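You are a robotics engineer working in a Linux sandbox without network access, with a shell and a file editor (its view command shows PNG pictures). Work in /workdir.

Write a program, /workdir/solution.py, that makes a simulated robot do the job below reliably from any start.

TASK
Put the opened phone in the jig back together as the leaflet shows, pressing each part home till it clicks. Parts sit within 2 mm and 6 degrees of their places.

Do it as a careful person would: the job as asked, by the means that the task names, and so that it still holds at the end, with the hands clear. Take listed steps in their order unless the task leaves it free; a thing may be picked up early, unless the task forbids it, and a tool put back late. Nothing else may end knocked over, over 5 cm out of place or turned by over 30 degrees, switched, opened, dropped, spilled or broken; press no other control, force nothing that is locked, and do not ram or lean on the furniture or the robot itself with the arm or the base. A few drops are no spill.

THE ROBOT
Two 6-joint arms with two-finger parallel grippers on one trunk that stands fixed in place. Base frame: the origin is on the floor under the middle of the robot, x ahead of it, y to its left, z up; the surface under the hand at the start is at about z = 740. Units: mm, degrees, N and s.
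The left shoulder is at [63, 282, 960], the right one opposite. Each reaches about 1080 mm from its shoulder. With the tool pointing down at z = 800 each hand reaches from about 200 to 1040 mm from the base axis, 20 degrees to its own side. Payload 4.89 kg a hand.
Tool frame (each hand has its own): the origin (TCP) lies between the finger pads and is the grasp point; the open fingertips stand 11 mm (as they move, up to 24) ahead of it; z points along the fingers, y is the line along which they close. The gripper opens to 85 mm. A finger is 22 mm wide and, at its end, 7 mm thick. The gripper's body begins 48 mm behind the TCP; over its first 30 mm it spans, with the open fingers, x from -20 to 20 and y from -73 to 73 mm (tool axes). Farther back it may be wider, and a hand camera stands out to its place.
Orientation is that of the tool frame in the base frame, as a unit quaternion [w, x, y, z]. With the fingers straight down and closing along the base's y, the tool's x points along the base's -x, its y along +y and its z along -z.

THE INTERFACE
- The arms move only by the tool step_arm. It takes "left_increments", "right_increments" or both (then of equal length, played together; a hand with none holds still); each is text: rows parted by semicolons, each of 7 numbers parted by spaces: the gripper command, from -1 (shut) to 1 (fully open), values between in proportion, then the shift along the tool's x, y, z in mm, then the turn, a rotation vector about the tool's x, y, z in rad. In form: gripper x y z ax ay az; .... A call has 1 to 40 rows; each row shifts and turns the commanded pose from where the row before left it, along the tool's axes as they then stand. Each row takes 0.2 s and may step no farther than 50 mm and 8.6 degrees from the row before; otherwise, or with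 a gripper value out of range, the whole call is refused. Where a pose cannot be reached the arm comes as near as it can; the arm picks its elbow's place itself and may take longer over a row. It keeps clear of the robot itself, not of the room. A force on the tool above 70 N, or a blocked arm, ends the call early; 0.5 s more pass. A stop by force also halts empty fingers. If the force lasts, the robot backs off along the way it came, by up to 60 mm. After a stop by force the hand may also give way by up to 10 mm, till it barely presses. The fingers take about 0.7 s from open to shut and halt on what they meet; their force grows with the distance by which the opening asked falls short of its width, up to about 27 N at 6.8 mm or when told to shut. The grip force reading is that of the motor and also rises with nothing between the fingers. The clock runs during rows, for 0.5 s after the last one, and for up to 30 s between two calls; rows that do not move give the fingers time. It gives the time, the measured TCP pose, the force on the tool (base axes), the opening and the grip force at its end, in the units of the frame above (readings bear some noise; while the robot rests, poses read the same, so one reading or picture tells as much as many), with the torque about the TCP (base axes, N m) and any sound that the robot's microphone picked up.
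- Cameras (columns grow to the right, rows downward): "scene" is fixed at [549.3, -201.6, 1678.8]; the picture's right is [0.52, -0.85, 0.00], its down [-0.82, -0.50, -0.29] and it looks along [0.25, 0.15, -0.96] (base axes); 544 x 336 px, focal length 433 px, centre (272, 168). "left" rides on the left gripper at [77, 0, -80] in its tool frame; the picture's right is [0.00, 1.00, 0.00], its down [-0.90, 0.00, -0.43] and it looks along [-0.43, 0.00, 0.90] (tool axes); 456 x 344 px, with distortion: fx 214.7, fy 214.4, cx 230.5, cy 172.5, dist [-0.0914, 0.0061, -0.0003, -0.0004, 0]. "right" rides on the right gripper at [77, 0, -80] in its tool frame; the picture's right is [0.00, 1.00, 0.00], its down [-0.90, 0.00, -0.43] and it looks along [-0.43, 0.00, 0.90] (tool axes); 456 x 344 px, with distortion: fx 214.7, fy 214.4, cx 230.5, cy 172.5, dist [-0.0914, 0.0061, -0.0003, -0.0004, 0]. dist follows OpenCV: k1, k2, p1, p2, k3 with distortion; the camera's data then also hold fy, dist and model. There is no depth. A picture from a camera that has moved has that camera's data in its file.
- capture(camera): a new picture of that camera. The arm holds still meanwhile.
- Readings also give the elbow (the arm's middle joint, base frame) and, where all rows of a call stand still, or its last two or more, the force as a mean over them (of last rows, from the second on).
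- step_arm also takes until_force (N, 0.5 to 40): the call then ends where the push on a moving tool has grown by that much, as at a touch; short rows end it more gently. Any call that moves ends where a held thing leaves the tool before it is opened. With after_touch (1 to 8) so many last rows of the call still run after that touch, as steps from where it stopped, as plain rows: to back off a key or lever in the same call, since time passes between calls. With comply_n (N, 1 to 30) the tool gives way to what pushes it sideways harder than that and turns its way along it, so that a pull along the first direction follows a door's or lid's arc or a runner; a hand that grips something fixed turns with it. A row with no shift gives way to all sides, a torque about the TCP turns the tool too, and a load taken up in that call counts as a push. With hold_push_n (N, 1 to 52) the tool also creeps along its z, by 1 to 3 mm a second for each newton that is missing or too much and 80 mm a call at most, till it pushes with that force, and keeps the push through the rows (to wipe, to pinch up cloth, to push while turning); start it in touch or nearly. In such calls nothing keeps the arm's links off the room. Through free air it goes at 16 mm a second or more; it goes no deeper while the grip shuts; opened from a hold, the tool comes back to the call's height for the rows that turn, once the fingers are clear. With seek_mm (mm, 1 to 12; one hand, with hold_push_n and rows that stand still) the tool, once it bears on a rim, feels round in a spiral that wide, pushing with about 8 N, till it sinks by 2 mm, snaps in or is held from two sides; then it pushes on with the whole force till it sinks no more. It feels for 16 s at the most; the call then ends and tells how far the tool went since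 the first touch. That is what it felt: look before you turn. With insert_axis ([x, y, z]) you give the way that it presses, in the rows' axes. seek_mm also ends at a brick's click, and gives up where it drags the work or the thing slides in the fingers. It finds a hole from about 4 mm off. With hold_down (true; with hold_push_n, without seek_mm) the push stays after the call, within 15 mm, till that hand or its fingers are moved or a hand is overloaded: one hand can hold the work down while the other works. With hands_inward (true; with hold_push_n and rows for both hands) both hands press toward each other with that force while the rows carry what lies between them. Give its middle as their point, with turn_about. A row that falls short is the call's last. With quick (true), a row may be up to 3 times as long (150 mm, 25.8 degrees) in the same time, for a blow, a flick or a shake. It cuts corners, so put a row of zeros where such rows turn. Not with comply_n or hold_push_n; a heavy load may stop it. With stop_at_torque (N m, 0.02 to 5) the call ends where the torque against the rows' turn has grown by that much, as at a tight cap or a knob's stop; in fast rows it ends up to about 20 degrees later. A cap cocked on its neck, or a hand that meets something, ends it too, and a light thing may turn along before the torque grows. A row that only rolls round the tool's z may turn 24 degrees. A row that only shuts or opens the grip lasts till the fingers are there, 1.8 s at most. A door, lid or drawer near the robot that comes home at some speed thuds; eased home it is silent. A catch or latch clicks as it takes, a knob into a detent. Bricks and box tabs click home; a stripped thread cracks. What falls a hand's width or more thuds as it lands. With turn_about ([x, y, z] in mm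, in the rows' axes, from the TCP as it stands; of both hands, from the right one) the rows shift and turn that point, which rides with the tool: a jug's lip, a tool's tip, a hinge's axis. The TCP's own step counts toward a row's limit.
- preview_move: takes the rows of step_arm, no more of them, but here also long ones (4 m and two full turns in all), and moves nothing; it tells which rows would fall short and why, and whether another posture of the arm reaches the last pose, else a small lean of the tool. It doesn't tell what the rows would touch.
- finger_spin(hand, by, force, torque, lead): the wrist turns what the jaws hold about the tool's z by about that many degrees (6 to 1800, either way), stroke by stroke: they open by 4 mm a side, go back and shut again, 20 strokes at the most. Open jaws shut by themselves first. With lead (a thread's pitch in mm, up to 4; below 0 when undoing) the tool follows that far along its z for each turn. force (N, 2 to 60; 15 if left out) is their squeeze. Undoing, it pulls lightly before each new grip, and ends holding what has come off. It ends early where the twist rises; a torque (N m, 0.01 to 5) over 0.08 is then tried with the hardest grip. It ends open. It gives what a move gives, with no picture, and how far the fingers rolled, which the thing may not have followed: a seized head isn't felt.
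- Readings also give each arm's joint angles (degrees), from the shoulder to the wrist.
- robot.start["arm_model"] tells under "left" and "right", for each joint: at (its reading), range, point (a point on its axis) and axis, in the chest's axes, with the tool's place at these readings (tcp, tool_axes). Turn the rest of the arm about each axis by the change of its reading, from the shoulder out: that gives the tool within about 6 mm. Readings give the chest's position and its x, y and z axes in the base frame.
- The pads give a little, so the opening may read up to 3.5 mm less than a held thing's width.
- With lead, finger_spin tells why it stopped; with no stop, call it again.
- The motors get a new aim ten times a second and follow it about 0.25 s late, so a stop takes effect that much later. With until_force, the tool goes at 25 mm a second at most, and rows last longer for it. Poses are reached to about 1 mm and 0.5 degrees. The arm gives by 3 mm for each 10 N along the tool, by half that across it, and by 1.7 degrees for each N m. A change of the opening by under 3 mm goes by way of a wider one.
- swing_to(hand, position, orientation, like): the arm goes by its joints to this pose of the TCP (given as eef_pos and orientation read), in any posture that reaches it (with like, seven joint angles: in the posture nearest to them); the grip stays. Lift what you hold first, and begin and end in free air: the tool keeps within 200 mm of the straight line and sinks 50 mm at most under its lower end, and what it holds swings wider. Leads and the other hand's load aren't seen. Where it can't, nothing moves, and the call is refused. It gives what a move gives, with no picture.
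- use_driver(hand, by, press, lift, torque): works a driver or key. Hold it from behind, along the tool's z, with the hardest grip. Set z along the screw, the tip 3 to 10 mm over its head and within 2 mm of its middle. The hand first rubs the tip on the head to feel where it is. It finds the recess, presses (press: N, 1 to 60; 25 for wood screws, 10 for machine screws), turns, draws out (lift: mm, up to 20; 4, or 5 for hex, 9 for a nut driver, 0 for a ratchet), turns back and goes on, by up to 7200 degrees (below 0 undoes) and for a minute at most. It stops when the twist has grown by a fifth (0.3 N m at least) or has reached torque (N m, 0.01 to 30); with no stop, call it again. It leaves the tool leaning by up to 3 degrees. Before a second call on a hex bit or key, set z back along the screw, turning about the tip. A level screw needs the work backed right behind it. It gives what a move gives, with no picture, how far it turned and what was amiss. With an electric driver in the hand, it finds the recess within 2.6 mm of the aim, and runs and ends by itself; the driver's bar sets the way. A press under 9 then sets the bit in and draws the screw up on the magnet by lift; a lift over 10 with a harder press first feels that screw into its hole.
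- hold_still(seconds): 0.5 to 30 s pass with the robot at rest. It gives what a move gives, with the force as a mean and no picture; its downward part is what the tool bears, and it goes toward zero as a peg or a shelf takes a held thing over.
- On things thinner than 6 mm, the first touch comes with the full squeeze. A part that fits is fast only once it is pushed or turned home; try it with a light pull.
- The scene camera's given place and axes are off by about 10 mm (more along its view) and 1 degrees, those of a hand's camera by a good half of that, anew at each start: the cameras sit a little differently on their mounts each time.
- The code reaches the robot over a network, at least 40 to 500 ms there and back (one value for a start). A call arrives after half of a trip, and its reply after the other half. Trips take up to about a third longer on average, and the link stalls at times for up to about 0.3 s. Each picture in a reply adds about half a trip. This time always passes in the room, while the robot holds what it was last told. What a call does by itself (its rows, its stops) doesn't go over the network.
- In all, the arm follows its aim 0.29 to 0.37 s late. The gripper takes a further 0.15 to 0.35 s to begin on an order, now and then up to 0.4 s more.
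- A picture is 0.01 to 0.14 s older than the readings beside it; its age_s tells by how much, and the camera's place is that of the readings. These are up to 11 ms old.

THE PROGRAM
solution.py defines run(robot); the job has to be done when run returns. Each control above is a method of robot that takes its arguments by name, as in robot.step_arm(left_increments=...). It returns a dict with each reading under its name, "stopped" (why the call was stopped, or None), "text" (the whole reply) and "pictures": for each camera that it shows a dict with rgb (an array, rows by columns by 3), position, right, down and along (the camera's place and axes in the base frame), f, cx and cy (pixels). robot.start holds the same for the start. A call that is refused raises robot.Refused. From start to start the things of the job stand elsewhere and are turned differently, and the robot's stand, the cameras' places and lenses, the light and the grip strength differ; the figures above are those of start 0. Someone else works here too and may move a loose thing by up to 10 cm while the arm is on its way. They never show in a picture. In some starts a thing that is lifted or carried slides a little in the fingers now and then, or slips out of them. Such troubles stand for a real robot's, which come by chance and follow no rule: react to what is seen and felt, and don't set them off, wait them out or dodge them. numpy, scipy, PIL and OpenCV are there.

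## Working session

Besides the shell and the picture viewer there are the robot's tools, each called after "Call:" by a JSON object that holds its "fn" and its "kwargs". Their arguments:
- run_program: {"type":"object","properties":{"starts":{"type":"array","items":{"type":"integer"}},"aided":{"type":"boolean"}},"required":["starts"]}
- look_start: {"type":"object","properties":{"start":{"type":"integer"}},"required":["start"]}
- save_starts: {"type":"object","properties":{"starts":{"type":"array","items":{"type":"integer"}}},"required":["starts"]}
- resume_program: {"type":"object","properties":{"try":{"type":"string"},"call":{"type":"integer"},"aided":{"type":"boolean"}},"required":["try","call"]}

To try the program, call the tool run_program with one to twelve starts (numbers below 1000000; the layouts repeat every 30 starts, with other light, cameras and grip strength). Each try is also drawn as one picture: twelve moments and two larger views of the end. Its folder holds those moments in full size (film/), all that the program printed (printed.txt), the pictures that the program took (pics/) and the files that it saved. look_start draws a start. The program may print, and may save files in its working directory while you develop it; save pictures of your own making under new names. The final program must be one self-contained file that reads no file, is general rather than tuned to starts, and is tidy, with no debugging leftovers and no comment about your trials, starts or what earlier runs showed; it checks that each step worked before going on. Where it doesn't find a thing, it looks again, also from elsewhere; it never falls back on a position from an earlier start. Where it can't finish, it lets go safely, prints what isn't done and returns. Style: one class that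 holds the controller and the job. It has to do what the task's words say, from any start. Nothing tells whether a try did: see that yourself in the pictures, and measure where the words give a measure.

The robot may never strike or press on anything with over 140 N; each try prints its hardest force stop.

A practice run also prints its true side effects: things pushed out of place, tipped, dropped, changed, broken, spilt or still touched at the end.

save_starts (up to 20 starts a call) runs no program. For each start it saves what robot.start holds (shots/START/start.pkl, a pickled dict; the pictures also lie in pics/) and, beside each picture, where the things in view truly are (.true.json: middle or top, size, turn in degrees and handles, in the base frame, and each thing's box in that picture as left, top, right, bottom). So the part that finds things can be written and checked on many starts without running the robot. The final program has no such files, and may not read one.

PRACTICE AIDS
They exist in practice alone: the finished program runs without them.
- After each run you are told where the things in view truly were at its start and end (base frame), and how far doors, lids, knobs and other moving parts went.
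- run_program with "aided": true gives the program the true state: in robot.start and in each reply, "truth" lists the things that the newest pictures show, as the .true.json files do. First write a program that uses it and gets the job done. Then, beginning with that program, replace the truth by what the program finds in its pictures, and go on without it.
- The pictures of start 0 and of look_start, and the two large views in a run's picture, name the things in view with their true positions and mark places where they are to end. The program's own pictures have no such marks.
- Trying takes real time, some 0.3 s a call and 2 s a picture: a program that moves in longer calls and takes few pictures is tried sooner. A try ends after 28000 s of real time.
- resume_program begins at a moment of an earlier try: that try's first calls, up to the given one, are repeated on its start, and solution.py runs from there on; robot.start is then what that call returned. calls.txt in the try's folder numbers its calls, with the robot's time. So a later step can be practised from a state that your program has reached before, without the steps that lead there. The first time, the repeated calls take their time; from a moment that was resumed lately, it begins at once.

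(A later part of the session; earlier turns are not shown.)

Call:
{"fn": "run_program", "kwargs": {"starts": [6,7,9,10,11,12], "aided": true}}

```text
start 6: the program ran to its end; ended at 1120 s after 690 calls; force stops 1, the hardest at 72 N; side effects: none; picture: runs/022_start6/film.png
truly, at the start (base frame, mm): earpiece middle [654.0, 117.0, 755.0], turned -43.0 degrees; green port board middle [874.0, -212.0, 755.0], turned -46.0 degrees; blue main board middle [540.0, 91.0, 754.0], turned 47.0 degrees; large shield can middle [569.0, 19.0, 753.0], turned -43.0 degrees; small shield can middle [610.0, 66.0, 753.0], turned -43.0 degrees; large camera middle [651.0, 205.0, 755.0], turned -43.0 degrees; sim card middle [934.0, -156.0, 753.0], turned -46.0 degrees; grey camera cover middle [602.0, 160.0, 752.0], turned -43.0 degrees; black loudspeaker middle [832.0, -169.0, 753.0], turned -46.0 degrees; orange-tipped battery middle [793.0, -248.0, 756.0], turned 134.0 degrees; teal back cover middle [815.0, 35.0, 758.0], turned -42.0 degrees; blue parts rest middle [599.0, 116.0, 746.0], turned -43.0 degrees; blue parts rest middle [815.0, 35.0, 749.0], turned -42.0 degrees; phone leaflet middle [966.0, 140.0, 873.0], turned -47.0 degrees; open handset middle [742.0, -50.0, 754.0], turned -45.0 degrees
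truly, at the end (base frame, mm): green port board middle [778.0, -96.0, 755.0], turned -47.0 degrees; blue main board middle [739.0, -46.0, 754.0], turned -45.0 degrees; large shield can middle [738.0, -22.0, 755.0], turned -42.0 degrees; large camera middle [711.0, -18.0, 756.0], turned 54.0 degrees; sim card middle [716.0, -45.0, 755.0], turned -45.0 degrees; grey camera cover middle [706.0, -13.0, 757.0], turned -45.0 degrees; black loudspeaker middle [777.0, -83.0, 762.0], turned -44.0 degrees; orange-tipped battery middle [751.0, -69.0, 758.0], turned -45.0 degrees; teal back cover middle [744.0, -49.0, 766.0], turned -48.0 degrees
























































































































































































































































































































































































































































































































































































































































































































































































































































































































































































































































































































































































































































































































































































































































































































































































































































































































































































































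







































































































































































































































































































































































































































































































































































































































































































































































end

start 7: the program ran to its end; ended at 1287 s after 794 calls; force stops 0; side effects: none; picture: runs/022_start7/film.png
truly, at the start (base frame, mm): earpiece middle [625.0, 100.0, 755.0], turned -43.0 degrees; small camera middle [659.0, 142.0, 755.0], turned -43.0 degrees; green port board middle [946.0, -189.0, 755.0], turned -45.0 degrees; blue main board middle [511.0, 74.0, 754.0], turned 47.0 degrees; large shield can middle [539.0, 2.0, 753.0], turned -43.0 degrees; small shield can middle [580.0, 49.0, 753.0], turned -43.0 degrees; large camera middle [622.0, 187.0, 755.0], turned -43.0 degrees; sim card middle [1005.0, -133.0, 753.0], turned -45.0 degrees; grey camera cover middle [573.0, 143.0, 752.0], turned -43.0 degrees; black loudspeaker middle [904.0, -147.0, 753.0], turned -45.0 degrees; orange-tipped battery middle [867.0, -227.0, 756.0], turned 135.0 degrees; teal back cover middle [864.0, 14.0, 758.0], turned -50.0 degrees; blue parts rest middle [570.0, 99.0, 746.0], turned -43.0 degrees;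 open handset middle [742.0, -50.0, 754.0], turned -45.0 degrees; blue parts rest middle [926.0, -167.0, 746.0], turned -45.0 degrees; charger board middle [967.0, -313.0, 757.0], turned -45.0 degrees
truly, at the end (base frame, mm): green port board middle [778.0, -96.0, 755.0], turned -46.0 degrees; blue main board middle [739.0, -46.0, 754.0], turned -45.0 degrees; large shield can middle [738.0, -22.0, 755.0], turned -50.0 degrees; large camera middle [711.0, -18.0, 756.0], turned 46.0 degrees; sim card middle [716.0, -45.0, 755.0], turned -44.0 degrees; grey camera cover middle [706.0, -13.0, 757.0], turned -45.0 degrees; black loudspeaker middle [784.0, -91.0, 757.0], turned -45.0 degrees; teal back cover middle [743.0, -50.0, 758.0], turned -45.0 degrees

























































































































































































































































































































































































































































































































































































































































































































































































































































































































































































































































































































































































































































































































































































































































































































































































































































































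






































































































































































































































































































































































































































































































































































































































































































































































































































































































end

start 9: the program ran to its end; ended at 1291 s after 670 calls; force stops 0; side effects: none; picture: runs/022_start9/film.png
truly, at the start (base frame, mm): earpiece middle [667.0, 116.0, 755.0], turned -63.0 degrees; green port board middle [901.0, -227.0, 755.0], turned -33.0 degrees; blue main board middle [551.0, 131.0, 754.0], turned 27.0 degrees; large shield can middle [553.0, 53.0, 753.0], turned -63.0 degrees; small shield can middle [607.0, 84.0, 753.0], turned -63.0 degrees; large camera middle [694.0, 200.0, 755.0], turned -63.0 degrees; sim card middle [947.0, -159.0, 753.0], turned -33.0 degrees; grey camera cover middle [632.0, 175.0, 752.0], turned -63.0 degrees; black loudspeaker middle [851.0, -194.0, 753.0], turned -33.0 degrees; orange-tipped battery middle [831.0, -280.0, 756.0], turned 147.0 degrees; teal back cover middle [831.0, 28.0, 758.0], turned -45.0 degrees; open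 handset middle [742.0, -50.0, 754.0], turned -45.0 degrees; blue parts rest middle [615.0, 135.0, 746.0], turned -63.0 degrees; blue parts rest middle [877.0, -209.0, 746.0], turned -33.0 degrees; blue parts rest middle [831.0, 28.0, 749.0], turned -45.0 degrees
truly, at the end (base frame, mm): green port board middle [778.0, -96.0, 755.0], turned -43.0 degrees; blue main board middle [739.0, -46.0, 754.0], turned -45.0 degrees; large shield can middle [737.0, -22.0, 755.0], turned -40.0 degrees; small shield can middle [698.0, -31.0, 755.0], turned -46.0 degrees; sim card middle [716.0, -45.0, 755.0], turned -45.0 degrees; grey camera cover middle [706.0, -13.0, 757.0], turned -45.0 degrees; black loudspeaker middle [786.0, -89.0, 757.0], turned -44.0 degrees; orange-tipped battery middle [751.0, -70.0, 756.0], turned -45.0 degrees; teal back cover middle [743.0, -50.0, 759.0], turned -44.0 degrees











































































































































































































































































































































































































































































































































































































































































































































































































































































































































































































































































































































































































































































































































































































































































































































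




















































































































































































































































































































































































































































































































































































































































































































































































































































































































































































































































end

start 10: the program ran to its end; ended at 1158 s after 700 calls; force stops 0; side effects: none; picture: runs/022_start10/film.png
truly, at the start (base frame, mm): earpiece middle [675.0, 93.0, 755.0], turned -34.0 degrees; green port board middle [867.0, -219.0, 755.0], turned -57.0 degrees; blue main board middle [566.0, 50.0, 754.0], turned 56.0 degrees; large shield can middle [605.0, -17.0, 753.0], turned -34.0 degrees; small shield can middle [638.0, 35.0, 753.0], turned -34.0 degrees; large camera middle [658.0, 179.0, 755.0], turned -34.0 degrees; sim card middle [937.0, -176.0, 753.0], turned -57.0 degrees; grey camera cover middle [616.0, 127.0, 752.0], turned -34.0 degrees; black loudspeaker middle [834.0, -168.0, 753.0], turned -57.0 degrees; orange-tipped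 battery middle [780.0, -238.0, 756.0], turned 123.0 degrees; teal back cover middle [834.0, 42.0, 758.0], turned -45.0 degrees; blue parts rest middle [620.0, 84.0, 746.0], turned -34.0 degrees; blue parts rest middle [852.0, -192.0, 746.0], turned -57.0 degrees; open handset middle [742.0, -50.0, 754.0], turned -45.0 degrees; charger board middle [967.0, -313.0, 757.0], turned -45.0 degrees; phone leaflet middle [940.0, 179.0, 873.0], turned -49.0 degrees
truly, at the end (base frame, mm): earpiece middle [699.0, -7.0, 755.0], turned -47.0 degrees; green port board middle [778.0, -96.0, 755.0], turned -44.0 degrees; blue main board middle [739.0, -46.0, 754.0], turned -45.0 degrees; large shield can middle [738.0, -22.0, 755.0], turned -44.0 degrees; small shield can middle [698.0, -31.0, 755.0], turned -41.0 degrees; large camera middle [711.0, -18.0, 756.0], turned 45.0 degrees; sim card middle [716.0, -45.0, 755.0], turned -45.0 degrees; grey camera cover middle [706.0, -13.0, 757.0], turned -45.0 degrees; black loudspeaker middle [783.0, -91.0, 757.0], turned -46.0 degrees; orange-tipped battery middle [751.0, -69.0, 756.0], turned -45.0 degrees; teal back cover middle [743.0, -50.0, 758.0], turned -45.0 degrees









































































































































































































































































































































































































































































































































































































































































































































































































































































































































































































































































































































































































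






















































































































































































































































































































































































































































































































































































































































































































































































































































































































































































































































































































































































































































































































































































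end

start 11: the program ran to its end; ended at 998 s after 622 calls; force stops 0; side effects: none; picture: runs/022_start11/film.png
truly, at the start (base frame, mm): earpiece middle [623.0, 22.0, 755.0], turned -38.0 degrees; green port board middle [902.0, -229.0, 755.0], turned -56.0 degrees; blue main board middle [512.0, -14.0, 754.0], turned 52.0 degrees; large shield can middle [547.0, -84.0, 753.0], turned -38.0 degrees; small shield can middle [583.0, -33.0, 753.0], turned -38.0 degrees; large camera middle [612.0, 108.0, 755.0], turned -38.0 degrees; sim card middle [972.0, -186.0, 753.0], turned -56.0 degrees; grey camera cover middle [567.0, 60.0, 752.0], turned -38.0 degrees; black loudspeaker middle [869.0, -180.0, 753.0], turned -56.0 degrees; orange-tipped battery middle [817.0, -250.0, 756.0], turned 124.0 degrees; teal back cover middle [789.0, 52.0, 758.0], turned -46.0 degrees; blue parts rest middle [569.0, 16.0, 746.0], turned -38.0 degrees; open handset middle [742.0, -49.0, 754.0], turned -45.0 degrees; blue parts rest middle [887.0, -203.0, 746.0], turned -56.0 degrees; blue parts rest middle [789.0, 52.0, 749.0], turned -46.0 degrees; phone leaflet middle [911.0, 218.0, 873.0], turned -49.0 degrees
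truly, at the end (base frame, mm): green port board middle [778.0, -95.0, 755.0], turned -44.0 degrees; blue main board middle [738.0, -46.0, 754.0], turned -46.0 degrees; large shield can middle [737.0, -22.0, 755.0], turned -49.0 degrees; small shield can middle [698.0, -30.0, 755.0], turned -46.0 degrees; large camera middle [710.0, -18.0, 756.0], turned 43.0 degrees; grey camera cover middle [705.0, -13.0, 757.0], turned -45.0 degrees; black loudspeaker middle [784.0, -90.0, 758.0], turned -45.0 degrees; orange-tipped battery middle [751.0, -69.0, 756.0], turned -45.0 degrees; teal back cover middle [743.0, -49.0, 759.0], turned -43.0 degrees
















































































































































































































































































































































































































































































































































































































































































































































































































































































































































































































































































































































































































































































































































































































































































































































































































































































































































































































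















































































































































































































































































































































































































































































































































































































































































































































































end

start 12: the program ran to its end; ended at 969 s after 591 calls; force stops 0; side effects: none; picture: runs/022_start12/film.png
truly, at the start (base frame, mm): earpiece middle [608.0, 86.0, 755.0], turned -25.0 degrees; green port board middle [924.0, -213.0, 755.0], turned -50.0 degrees; blue main board middle [507.0, 27.0, 754.0], turned 65.0 degrees; large shield can middle [556.0, -33.0, 753.0], turned -25.0 degrees; small shield can middle [581.0, 24.0, 753.0], turned -25.0 degrees; large camera middle [578.0, 169.0, 755.0], turned -25.0 degrees; sim card middle [988.0, -161.0, 753.0], turned -50.0 degrees; grey camera cover middle [545.0, 112.0, 752.0], turned -25.0 degrees; black loudspeaker middle [886.0, -167.0, 753.0], turned -50.0 degrees; orange-tipped battery middle [842.0, -243.0, 756.0], turned 130.0 degrees; teal back cover middle [804.0, 93.0, 758.0], turned -44.0 degrees; blue parts rest middle [804.0, 93.0, 749.0], turned -44.0 degrees; phone leaflet middle [980.0, 157.0, 873.0], turned -45.0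 degrees; open handset middle [742.0, -49.0, 754.0], turned -45.0 degrees; blue parts rest middle [556.0, 69.0, 746.0], turned -25.0 degrees
truly, at the end (base frame, mm): earpiece middle [699.0, -6.0, 755.0], turned -49.0 degrees; green port board middle [778.0, -96.0, 755.0], turned -46.0 degrees; blue main board middle [739.0, -46.0, 754.0], turned -45.0 degrees; large shield can middle [737.0, -22.0, 755.0], turned -42.0 degrees; small shield can middle [698.0, -30.0, 755.0], turned -54.0 degrees; large camera middle [711.0, -18.0, 756.0], turned 46.0 degrees; sim card middle [716.0, -44.0, 755.0], turned -42.0 degrees; grey camera cover middle [706.0, -13.0, 757.0], turned -43.0 degrees; black loudspeaker middle [783.0, -90.0, 757.0], turned -43.0 degrees; orange-tipped battery middle [751.0, -69.0, 756.0], turned -45.0 degrees; teal back cover middle [742.0, -49.0, 758.0], turned -45.0 degrees










































































































































































































































































































































































































































































































































































































































































































































































































































































































































































































































































































































































































































































































































































































































































































































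





















































































































































































































































































































































































































































































































































































































































































































































































































































































































































































































































end
```

```bash
cd /workdir; cat > dev/sum2.py <<'E'
"""one line per part: the sequence of true poses"""
import sys,re,glob
D={}
for d in sorted(sum((glob.glob('/workdir/runs/%s*'%a) for a in sys.argv[1].split(',')),[])):
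    txt='\n'.join(l.rstrip() for l in open(d+'/printed.txt') if l.strip()); blocks=re.split(r'\n(?===)',txt)
    if 'Traceback' in txt: print(d,txt[txt.index('Traceback'):][-700:])
    for b in blocks[1:]:
        ls=b.split('\n'); name=ls[0][3:].split(' t ')[0]; o=[]
        for l in ls[1:]:
            l=l.strip(); w=l.split()[0]; N=[[float(x) for x in g.split()] for g in re.findall(r'\[([-\d\. e+]*)\]',l)]; t=re.findall(r'tilt (\d+)',l)
            if w=='INJECT': o.append('inj(%.1f,%.1f,%.0f)'%(N[0][0],N[0][1],N[0][3]))
            elif w=='inspected':
                y=(N[1][2]+45)%90-45 if len(N)>1 else 0
                o.append('[%.1f,%.1f,%s%s]'%(N[0][0],N[0][1],'%.0f/%.0f'%(N[0][2],y) if name!='coin motor' else '',' t'+t[-1] if t and int(t[-1])>2 else ''))
            elif w=='HEARD': o.append(l[7:l.index(']')].replace("'",''))
            elif w=='slid': o.append('S')
            elif w=='squared': o.append('Q')
            elif w=='pressed': o.append('P')
            elif w=='touched': o.append('T')
            elif w=='measured': o.append('m')
            elif w=='gripped': o.append('G%s'%(re.search(r'lean (\d+)',l)[1] if 'lean 0' not in l else ''))
            elif w=='over': o.append('t'+t[-1] if t and int(t[-1])>4 else '')
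            elif w in('LOST','STOPPED','blocked','GAVE','Not','survey','DROP','turned'): o.append(w if w!='DROP' else l)
            elif w=='done' and 'False' in l: o.append('OFF')
        D.setdefault(name,[]).append('  %-4s'%d.split('start')[-1]+' '.join(x for x in o if x))
for k,v in D.items():
    if len(sys.argv)<3 or k in sys.argv[2:]: print(k); print('\n'.join(v))
E
python3 dev/sum2.py 022
```

```text
small camera
  10  m G inj(0.7,-0.3,9) [-0.7,0.7,3/7] Q [-1.1,0.7,3/7] snap P [-0.9,0.6,2/6]
  11  m G inj(0.9,0.6,9) T [-1.0,0.5,2/7] Q [-0.3,-0.0,0/7] snap P [-0.8,0.0,-0/7]
  12  m G inj(0.1,-0.3,9) T [-0.5,0.3,2/7] Q [-0.5,1.0,3/7] snap P [-0.6,0.8,2/7]
  6   m G inj(0.9,-0.7,9) [-0.7,0.5,2/8] Q [-0.6,0.5,4/8] snap S [-0.3,0.4,0/8] [-0.3,0.1,2/8]
  7   m G inj(-0.0,-0.8,9) [-1.1,0.5,7/9] Q [-0.8,0.5,-8/-10] snap S [-0.0,-0.0,-4/-9] [-0.2,-0.2,-4/-9]
  9   m G inj(-0.7,0.2,9) T [-0.2,0.4,3/9] Q [-0.3,0.6,2/9] snap P [-0.2,0.9,1/8]
earpiece
  10  m G inj(0.0,0.0,-9) [-1.2,0.3,-4/-4] snap S [-0.2,-0.1,-2/-2] [-0.2,0.1,-2/-2]
  11  m G inj(2.3,1.2,0) [2.3,1.5,-0/0] snap S [-0.3,0.2,-0/0] [-0.5,0.1,-0/0]
  12  m G inj(0.0,0.0,-9) [-0.8,0.4,-5/-6] snap S [-0.8,0.5,-3/-4] [-0.7,0.3,-4/-4]
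  6   m G inj(0.0,0.0,-9) [-0.0,-0.1,-6/-6] snap S [-0.0,0.1,-5/-5] [-0.2,0.0,-4/-5]
  7   m G inj(-2.5,-1.3,0) T [-1.1,-0.2,-2/-1 t27] snap P [-0.3,-0.3,-1/-1]
  9   m G inj(0.0,0.0,9) [-0.0,1.0,-2/-3] snap P [-0.1,0.5,-3/-3]
port board
  10  m G inj(-1.9,1.3,0) T [0.6,0.8,5/4] S [0.2,0.3,2/1] snap P [0.2,0.6,1/1]
  11  m G inj(-1.3,2.6,0) T [0.7,0.4,1/1] snap P [0.5,0.6,1/1]
  12  m G inj(0.0,0.0,9) T [0.2,0.2,-6/-6] S [0.5,0.1,-2/-3] snap P [0.7,0.7,-0/-1]
  6   m G inj(-0.6,-2.6,0) T [0.3,-2.5,-2/-2] snap S [1.0,-0.2,-1/-2] [0.4,0.1,-1/-2]
  7   m G inj(-0.4,-2.4,0) T [-0.2,-2.5,-0/-1] snap S [0.2,0.5,-0/-1] [0.2,0.4,-0/-1]
  9   m G inj(-0.7,2.4,0) [-1.0,1.4,3/3] S [0.6,-0.1,5/5 t3] S snap [0.3,-0.1,2/1] [0.7,-0.2,1/1]
coin motor
  10  m G inj(-0.3,-2.2,0) [-0.4,-0.1,] snap P [-0.4,0.2,]
  11  m G2 inj(-0.6,-2.6,0) [-0.9,-1.7, t4] snap S [-0.3,0.2,] [-0.6,0.1,]
  12  m G6 inj(-1.0,2.7,0) [-1.8,2.4, t6] snap S [-0.2,0.4,] [-0.3,0.5,]
  6   m G inj(-2.4,-0.6,0) T [0.2,0.2,] snap P [0.5,0.2,]
  7   m G10 inj(-1.0,-2.8,0) T [-0.5,0.5,] snap P [-0.6,0.4,]
  9   m G inj(1.6,-2.0,0) T [-0.2,0.1,] snap P [0.2,-0.2,]
main board
  10  m G inj(-1.9,-1.6,0) T [-2.6,-1.7,1/0] S [-0.0,-0.1,0/0] snap P [0.1,0.7,0/0]
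  11  m G inj(0.0,0.0,-4) [-0.7,-1.6,-2/-3] S [-0.1,-1.1,-1/-2] snap P [-0.2,-0.5,-1/-1]
  12  m G inj(2.4,0.4,0) [1.7,0.1,1/0] S [-1.1,-0.1,1/0] snap P [-0.7,0.2,1/0]
  6   m G inj(3.0,-0.5,0) [2.5,-0.2,0/0] S [-0.4,0.5,1/0] snap P [0.1,0.3,1/0]
  7   m G inj(1.3,-2.6,0) T [1.1,-2.7,0/0] snap S [-0.5,0.7,1/1] [-0.2,1.2,1/1]
  9   m G inj(2.6,1.3,0) STOPPED LOST survey m m G20 [-0.3,0.1,1/0] snap P [-0.2,0.1,1/0]
small can
  10  m G inj(-2.9,0.9,0) [-4.0,0.5,0/-0] snap S [-0.2,-0.1,4/4] [-0.3,0.3,4/4]
  11  m m G inj(2.4,1.5,0) T [2.6,2.0,1/-0 t7] snap S [0.4,0.2,-0/-0] [0.6,0.3,-0/-0]
  12  m G inj(0.0,0.0,-9) [0.8,0.7,-11/-11] snap S [0.6,0.1,-10/-10] [0.7,0.3,-9/-10] OFF
  6   m G inj(2.5,-0.3,0) [2.8,-0.2,0/0] snap S [-0.3,-0.0,1/0] [-0.2,-0.0,1/0]
  7   m G inj(2.2,1.9,0) [1.9,2.0,-0/-1 t7] snap S [-0.2,-0.1,-0/-1] [-0.1,-0.1,-0/-1]
  9   m G inj(1.9,1.7,0) [2.0,2.9,-0/-1 t7] snap S [0.4,0.4,-1/-1] [0.3,0.5,-1/-1]
large can
  10  m G inj(-1.0,2.7,0) t8 T [-1.0,1.9,0/-0] snap S [-0.4,0.1,0/1] [-0.3,-0.0,0/1]
  11  m m G inj(0.0,0.0,-9) T [0.2,0.1,-9/-9] snap S [0.3,0.1,-4/-4] [0.3,0.0,-4/-4]
  12  m G inj(1.2,-2.7,0) T [0.7,-2.4,-0/0] snap S [0.7,-0.0,3/2] [0.7,0.0,2/2]
  6   m G inj(0.0,0.0,9) [-0.1,0.2,9/9] snap S [-0.2,0.4,3/2] [0.1,0.4,3/2]
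  7   m G inj(0.0,0.0,-9) [0.4,-0.8,-9/-9] snap S [-0.1,-0.3,-6/-6] [-0.2,-0.5,-6/-6]
  9   m G inj(0.0,0.0,9) [0.4,0.2,9/10] snap S [0.2,0.4,5/5] [0.2,0.4,5/5]
large camera
  10  m G inj(2.2,0.7,0) [2.0,0.8,-1/-0] snap S [-0.0,-0.4,-0/-0] [-0.1,-0.4,-0/-0]
  11  m G inj(-0.5,-2.5,0) [-0.0,-2.2,0/1] snap S [0.2,0.5,-1/-1] [0.2,0.6,-2/-1]
  12  m G inj(-2.8,0.8,0) [-2.0,0.2,-0/0] snap S [-0.8,-0.1,0/0 t3] [-0.9,0.1,0/0 t3]
  6   m G inj(0.0,0.0,9) [-0.1,0.6,8/9] snap S [0.2,0.5,8/8] [0.1,0.5,8/8] OFF
  7   m G inj(-1.6,2.0,0) [-1.1,2.1,0/0] snap S [-0.1,-0.5,0/0] [-0.3,-0.4,0/0]
  9   m G inj(0.0,0.0,9) [0.2,-0.1,9/10] snap S [0.3,0.3,2/3] [0.3,0.4,2/3]
sim card
  10  m G inj(-2.0,2.4,0) [-1.8,2.3,0/-0] snap S [-0.3,-0.7,-0/-0] [-0.3,-0.5,-1/-0]
  11  m G8 inj(0.0,0.0,9) [0.2,0.5,9/10] snap S [-0.3,0.2,10/10] [-0.3,0.1,9/10] OFF
  12  m G14 inj(0.0,0.0,9) [0.7,0.2,9/9] snap S [0.2,0.3,1/2] [0.4,0.0,1/2]
  6   m G inj(2.1,1.6,0) [1.7,2.5,-0/-1] snap S [-0.8,0.2,-0/-1] [-0.7,0.1,-0/-1]
  7   m G22 inj(0.1,-2.8,0) [-0.6,-0.1,-0/0] snap P [-1.0,-0.2,0/0]
  9   m G4 inj(-0.2,2.3,0) [-0.3,0.0,-0/-0] snap P [-0.4,0.5,-0/-0]
camera cover
  10  m m G2 inj(-2.8,1.0,0) [-2.3,3.1,-1/-1] S [-2.7,2.4,-1/-1] S [-2.4,2.1,-1/-1] S [-2.4,2.2,-1/-1] S m m [-2.3,2.2,-1/-1] S [-2.5,2.6,-0/0] S [-2.3,2.1,-1/-1] S [-2.4,2.0,-1/-1] S G20 [-1.1,-0.2,-0/0] snap P [-0.5,0.0,0/0]
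  11  m G inj(0.0,0.0,-6) [-0.6,-0.2,-1/-1] snap P [-0.6,-0.5,-1/-1]
  12  m G inj(0.0,0.0,6) [-0.7,0.2,5/5] S [-0.4,0.1,2/2] snap P [-0.6,0.4,1/1]
  6   m G inj(0.0,0.0,6) [0.2,0.3,5/5] S [-0.2,0.0,2/2] snap P [-0.3,0.2,2/2]
  7   m G inj(0.0,0.0,6) T [0.0,0.6,6/6] S [0.4,0.2,3/3] snap P pop [0.2,-0.3,0/0]
  9   m G inj(-2.4,-0.6,0) [-2.6,-1.1,2/1] S [0.1,-0.7,0/0] snap P [-0.3,-0.3,0/0]
loudspeaker
  10  m G inj(0.0,0.0,-6) [-0.0,-0.2,-4/-5] S [-0.1,0.1,-1/-1] snap P [-0.0,-0.3,-1/-1]
  11  m G inj(0.0,0.0,6) T [0.1,0.4,5/5] snap S [0.5,0.2,2/2] [0.3,0.5,2/2]
  12  m G inj(2.0,-1.1,0) [2.7,-1.3,-0/0] snap S [-0.3,0.9,3/3] [-0.1,0.7,3/3]
  6   m G inj(-2.8,0.1,0) [-3.4,0.7,-1/-1 t5] m m survey m m m survey m m survey m m m GAVE
  7   m G inj(0.0,0.0,6) [0.4,0.4,5/5] snap S [0.3,0.4,1/1] P P P S [0.5,0.1,1/1] P P P S [0.1,-0.6,0/0] P P P S m survey m m m survey m m m survey m m m GAVE
  9   m G inj(-1.8,1.6,0) [-0.8,2.1,1/0 t12] S [0.5,2.8,2/2] S [0.4,3.0,2/1] S [0.7,3.0,1/1] S m survey m m m survey m m survey m m m GAVE
battery
  10  m G inj(0.0,0.0,-6) [-0.1,0.1,-0/-1] snap P [0.2,0.4,-1/-1]
  11  m G inj(-2.5,1.8,0) T [-2.3,1.2,-1/-1] snap S [0.3,0.1,0/0] [0.4,0.2,0/0]
  12  m G inj(2.9,-0.3,0) T [0.4,0.5,-0/0] snap P [0.4,0.1,0/0]
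  6   snap m G inj(1.3,-2.1,0) T [1.3,-0.7,-4/-3 t6] S [0.2,-0.1,-1/0 t6] P P P snap [0.8,0.6,1/1]
  7   snap m G inj(-2.0,0.8,0) T [-1.7,-0.4,-0/0] snap S [0.4,0.1,-0/0] [0.3,0.4,-0/0]
  9   snap m G inj(0.0,0.0,-6) [0.3,0.1,0/0] snap P [0.5,-0.1,0/0]
back cover
  10  m G inj(-2.1,0.8,0) T [-3.0,1.3,-0/0] S [0.3,-0.3,-0/0] snap P [0.2,0.0,-0/0]
  11  m G inj(0.0,0.0,3) pop [-0.7,0.3,2/2] snap P [-0.6,0.5,2/2]
  12  m G inj(-0.7,-3.1,0) T [-0.9,-3.7,0/0 t3] S [-1.0,-2.1,0/0 t3] S [-0.4,0.1,0/0] snap P [-0.1,0.3,-0/0]
  6   m G inj(0.0,0.0,-3) pop LOST pop survey m m [-0.1,-0.7,-5/-3 t6] m m snap STOPPED P [-0.6,0.8,-4/-3 t5] m m
  7   m G inj(0.3,-3.0,0) T [-0.7,-3.3,-0/0] S [-0.0,0.4,-0/0] snap, snap P [-0.0,0.3,-0/0]
  9   m G inj(0.0,0.0,3) [0.1,0.0,2/2] P snap P [0.5,0.5,1/1]
```

```bash
cd /workdir; grep -h "squared" runs/022_*/printed.txt | cut -c1-120; python3 - <<'E'
import re,glob
for f in sorted(glob.glob('/workdir/runs/022_*/printed.txt')):
    for b in re.split(r'\n(?===)',open(f).read())[1:]:
        name=b[3:].split(' t ')[0]
        inj=re.search(r'INJECT \[(.*)\]',b)
        if inj and abs(float(inj[1].split()[3]))>5 and 'sliding' in b and name in('small can','large can','large camera','sim card','earpiece'):
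            L=[l.strip() for l in b.split('\n')]; i=[k for k,l in enumerate(L) if l.startswith('sliding')][0]
            print(f.split('/')[-2][9:],name,'|',' | '.join(re.sub(r'\[.*?\] low','low',l)[:70] for l in L[i-1:i+3] if not l.startswith('insp')))
E
sed -n '/== loudspeaker/,/== battery/p' runs/022_start6/printed.txt | cut -c1-170 | head -16; sed -n '/== back cover/,$p' runs/022_start6/printed.txt | grep -v '^$' | cut -c1-190 | tail -12; ls runs/022_start6 | grep loudsp | head -8
```

```text
  squared [5.23 0.89] low 3.7 op 16.1/0.1 f [-0.1, -0.1, 0.0]
  squared [ 3.85 -1.78] low 3.9 op 16.1/0.0 f [0.8, -1.0, 1.5]
  squared [5.34 0.75] low 3.9 op 16.0/0.2 f [-0.1, 0.5, 0.5]
  squared [4.14 0.44] low 4.1 op 15.7/0.0 f [0.4, -0.9, 0.0]
  squared [5.36 0.19] low 1.4 op 6.4/0.1 f [1.3, 1.3, 5.4]
  squared [4.57 0.22] low 3.9 op 15.9/0.0 f [0.5, 0.0, 1.4]
10 earpiece | sliding low 4.3 op 0.1/25.0 f [0.3, -0.5, -0.2] | HEARD ['snap'] t 203.7 | slid low 2.8 op 0.1/22.7 f [0.1, 0.5, 0.1]
11 large can | sliding low 5.0 op 0.0/17.3 f [0.3, 0.5, 0.1] | HEARD ['snap'] t 577.4 | slid low 3.3 op 0.0/14.1 f [-0.1, -0.4, 0.7]
11 sim card | HEARD ['snap'] t 709.2 | sliding low 2.9 op 0.0/18.3 f [-0.5, -0.1, 0.0] | slid low 2.7 op 0.0/14.3 f [0.5, -0.2, 3.2]
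12 earpiece | sliding low 4.3 op 0.0/9.9 f [0.5, -0.3, 0.1] | HEARD ['snap'] t 200.3 | slid low 2.8 op 0.0/10.4 f [0.1, -1.2, 2.1]
12 small can | sliding low 4.3 op 0.0/9.9 f [-0.7, -0.2, 0.5] | HEARD ['snap'] t 469.6 | slid low 3.4 op 0.0/9.8 f [0.2, -0.6, 2.7]
12 sim card | sliding low 4.3 op 0.0/16.4 f [0.0, -0.2, 0.0] | HEARD ['snap'] t 659.4 | slid low 2.5 op 0.0/10.2 f [0.3, 0.0, 1.3]
6 earpiece | sliding low 3.9 op 0.0/22.5 f [-0.2, -0.7, 0.9] | HEARD ['snap'] t 194.7 | slid low 3.0 op 0.0/22.8 f [-0.6, -0.3, 0.9]
6 large can | sliding low 4.8 op 0.0/26.4 f [0.6, 0.3, 0.4] | HEARD ['snap'] t 518.3 | slid low 3.3 op 0.0/22.7 f [0.0, 0.9, 1.0]
6 large camera | HEARD ['snap'] t 576.5 | sliding low 5.8 op 0.0/25.0 f [-0.3, 0.3, -0.1] | slid low 5.0 op 0.0/23.5 f [-0.7, -1.2, 3.0]
7 large can | sliding low 4.3 op 0.2/17.7 f [0.7, -0.3, 1.0] | HEARD ['snap'] t 574.4 | slid low 3.1 op 0.2/18.6 f [-0.4, -0.3, 1.3]
9 large can | sliding low 4.1 op 0.0/12.9 f [0.5, -0.6, 0.9] | HEARD ['snap'] t 644.3 | slid low 3.1 op 0.0/13.3 f [0.3, -0.5, 0.8]
9 large camera | sliding low 6.5 op 0.1/18.3 f [-0.1, 0.1, 0.3] | HEARD ['snap'] t 713.8 | slid low 5.1 op 0.1/18.5 f [-0.2, -0.9, 0.2]
== loudspeaker t 720.7 v 84
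  measured m0.77 q1.00 tilt 0 g0 [147.39 -20.9    1.2   -0.34] true [ 0.22  0.03 -0.53] tilt 0 z [-2.  2.]
  gripped right 18 yaw 45 lean 0 [ 0.56 -0.14  0.35] op 17.5 14.9 true [0.22 0.2  0.18] tilt 2 z [-2.  2.]
  INJECT [-2.8  0.1  0.   0. ]
  over [ 0.58  1.34  6.57 -0.1 ] low 8.3 op 17.5/14.9 true [-0.14  0.85  0.23] tilt 1 z [ 8. 13.]
  releasing [ 0.51  0.3   2.37 -0.1 ] low 4.1 op 17.5/14.7 f [-0.6, 0.1, 0.6]
  inspected m0.28 q0.71 [-3.42  0.65 -0.51] true [-3.08  0.14 -0.87] tilt 5 z [2. 7.]
  measured m0.33 q0.67 tilt 2 g2 [53.9   0.5   6.44 -0.82] true [ 0.35 -0.45 -0.07] tilt 5 z [2. 7.]
  measured m0.34 q0.67 tilt 2 g2 [54.08  0.23  6.63 -0.97] true [ 0.08 -0.17  0.13] tilt 5 z [2. 7.]
  survey 1 1 t 786.3
  measured m0.29 q0.41 tilt 8 g2 [ 68.95  13.54 -24.81   2.92] true [-15.47  -8.32  -3.85] tilt 5 z [2. 7.]
  measured m0.34 q0.55 tilt 3 g2 [ 53.82 -26.52   5.64 179.34] true [ -0.19 -26.64 179.77] tilt 5 z [2. 7.]
  measured m0.33 q0.23 tilt 30 g1 [-8.38 32.56 -0.57 91.41] true [-36.2  -60.48 -92.59] tilt 5 z [2. 7.]
  survey 3 5 t 821.7
  measured m0.42 q0.27 tilt 19 g2 [-39.15  39.59   0.25  89.4 ] true [-36.79 -93.84 -90.29] tilt 5 z [2. 7.]
calibrated left [-2.85 -2.19  6.42] [-0.22  0.05  0.69] sd 0.23 8 [-0.52  0.34  0.72] handset [-0.38  0.06  0.01 -0.21] t 862.5
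  measured m0.45 q0.90 tilt 6 g2 [ 0.64  0.39 16.03 -2.9 ] true [ 0.08 -0.42  0.16] tilt 6 z [ 5. 25.]
  inspected m0.46 q0.54 [-0.14 -0.65 -4.65] true [ 0.81 -0.03 -2.79] tilt 6 z [ 5. 25.]
  measured m0.44 q0.94 tilt 6 g2 [ 0.44  0.58 15.73 -2.85] true [ 0.32 -0.6   0.1 ] tilt 6 z [ 5. 25.]
  measured m0.44 q0.87 tilt 6 g2 [ 0.52  0.39 15.81 -2.91] true [ 0.22 -0.42  0.18] tilt 6 z [ 5. 25.]
   HEARD ['snap'] t 1080.5
   STOPPED stopped in row 2 (right hand): the force on the tool passed its limit at 72 N (the readings are from after the stop); the commanded pose is now the measured one
  pressed [0.24 0.96] low 14.7 op 0.0/26.0 f [0.5, 0.2, 3.3]
  inspected m0.50 q0.60 [-0.6   0.77 -3.73] true [ 0.81  1.38 -2.79] tilt 5 z [ 5. 21.]
  measured m0.47 q0.95 tilt 5 g2 [ 0.47  1.75 14.29 -2.1 ] true [ 0.25 -0.36 -0.69] tilt 5 z [ 5. 21.]
  measured m0.47 q0.89 tilt 5 g2 [ 0.34  1.42 14.39 -2.32] true [ 0.36 -0.02 -0.44] tilt 5 z [ 5. 21.]
  done back cover True
end
v085_view_of_loudspeaker.pkl
v086_view_of_loudspeaker.pkl
v087_pick_loudspeaker.pkl
v088_put_loudspeaker.pkl
v089_inspect_loudspeaker.pkl
v090_view_of_loudspeaker.pkl
v091_view_of_loudspeaker.pkl
v092_view_of_loudspeaker.pkl
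```

```bash
cd /workdir && cat > dev/seats.py <<'E'
import re,glob,sys,numpy as np
np.set_printoptions(suppress=True,precision=2,linewidth=190)
D={}
for f in sorted(sum((glob.glob('/workdir/runs/%s*/printed.txt'%a) for a in sys.argv[1:]),[])):
    for b in re.split(r'\n(?===)',open(f).read())[1:]:
        if 'done' not in b: continue
        name=b[3:].split(' t ')[0]; I=[re.findall(r'\[([^\]]*)\]',l) for l in b.split('\n') if 'inspected' in l]
        if not I or len(I[-1])<2: continue
        e,t=(np.array(x.split(),float) for x in I[-1][:2]); t[2]=(t[2]+45)%90-45 if name!='coin motor' else 0
        D.setdefault(name,[]).append(np.r_[e,t])
for k,v in D.items():
    v=np.array(v); print('%-13s'%k,'%2d'%len(v),'est',v[:,:2].mean(0),'sd',v[:,:2].std(0),'| true',v[:,3:5].mean(0),'max d %.1f'%np.hypot(v[:,3],v[:,4]).max(),'yaw rms %.1f max %.0f'%(np.sqrt((v[:,5]**2).mean()),abs(v[:,5]).max()))
E
python3 dev/seats.py 017 020 022
```

```text
small camera  12 est [-0.61  0.27] sd [0.36 0.44] | true [-0.56  0.23] max d 1.4 yaw rms 6.2 max 9
earpiece      12 est [-0.44 -0.05] sd [0.37 0.46] | true [-0.45 -0.13] max d 1.4 yaw rms 2.3 max 5
port board    12 est [0.46 0.42] sd [0.29 0.43] | true [0.54 0.36] max d 1.8 yaw rms 1.4 max 3
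coin motor    12 est [-0.21  0.32] sd [0.44 0.42] | true [-0.04  0.27] max d 1.3 yaw rms 0.0 max 0
main board    12 est [-0.22  0.18] sd [0.19 0.48] | true [-0.14 -0.29] max d 0.9 yaw rms 0.4 max 1
small can     12 est [0.09 0.04] sd [0.3  0.26] | true [ 0.19 -0.01] max d 1.3 yaw rms 3.1 max 10
large can     12 est [ 0.06 -0.  ] sd [0.33 0.3 ] | true [ 0.08 -0.08] max d 0.8 yaw rms 2.8 max 6
large camera  12 est [-0.1  -0.02] sd [0.38 0.37] | true [ 0.11 -0.17] max d 1.0 yaw rms 2.7 max 8
sim card      12 est [-0.28  0.08] sd [0.37 0.24] | true [-0.01  0.11] max d 1.1 yaw rms 3.1 max 10
camera cover  12 est [-0.27 -0.06] sd [0.25 0.4 ] | true [-0.1  -0.16] max d 1.2 yaw rms 1.0 max 2
loudspeaker    9 est [0.21 0.41] sd [0.18 0.42] | true [0.42 0.3 ] max d 1.7 yaw rms 1.4 max 3
battery       11 est [0.29 0.23] sd [0.24 0.25] | true [ 0.1  -0.11] max d 0.8 yaw rms 0.5 max 1
back cover    10 est [-0.27  0.31] sd [0.4  0.27] | true [0.08 0.18] max d 1.6 yaw rms 1.2 max 3
```

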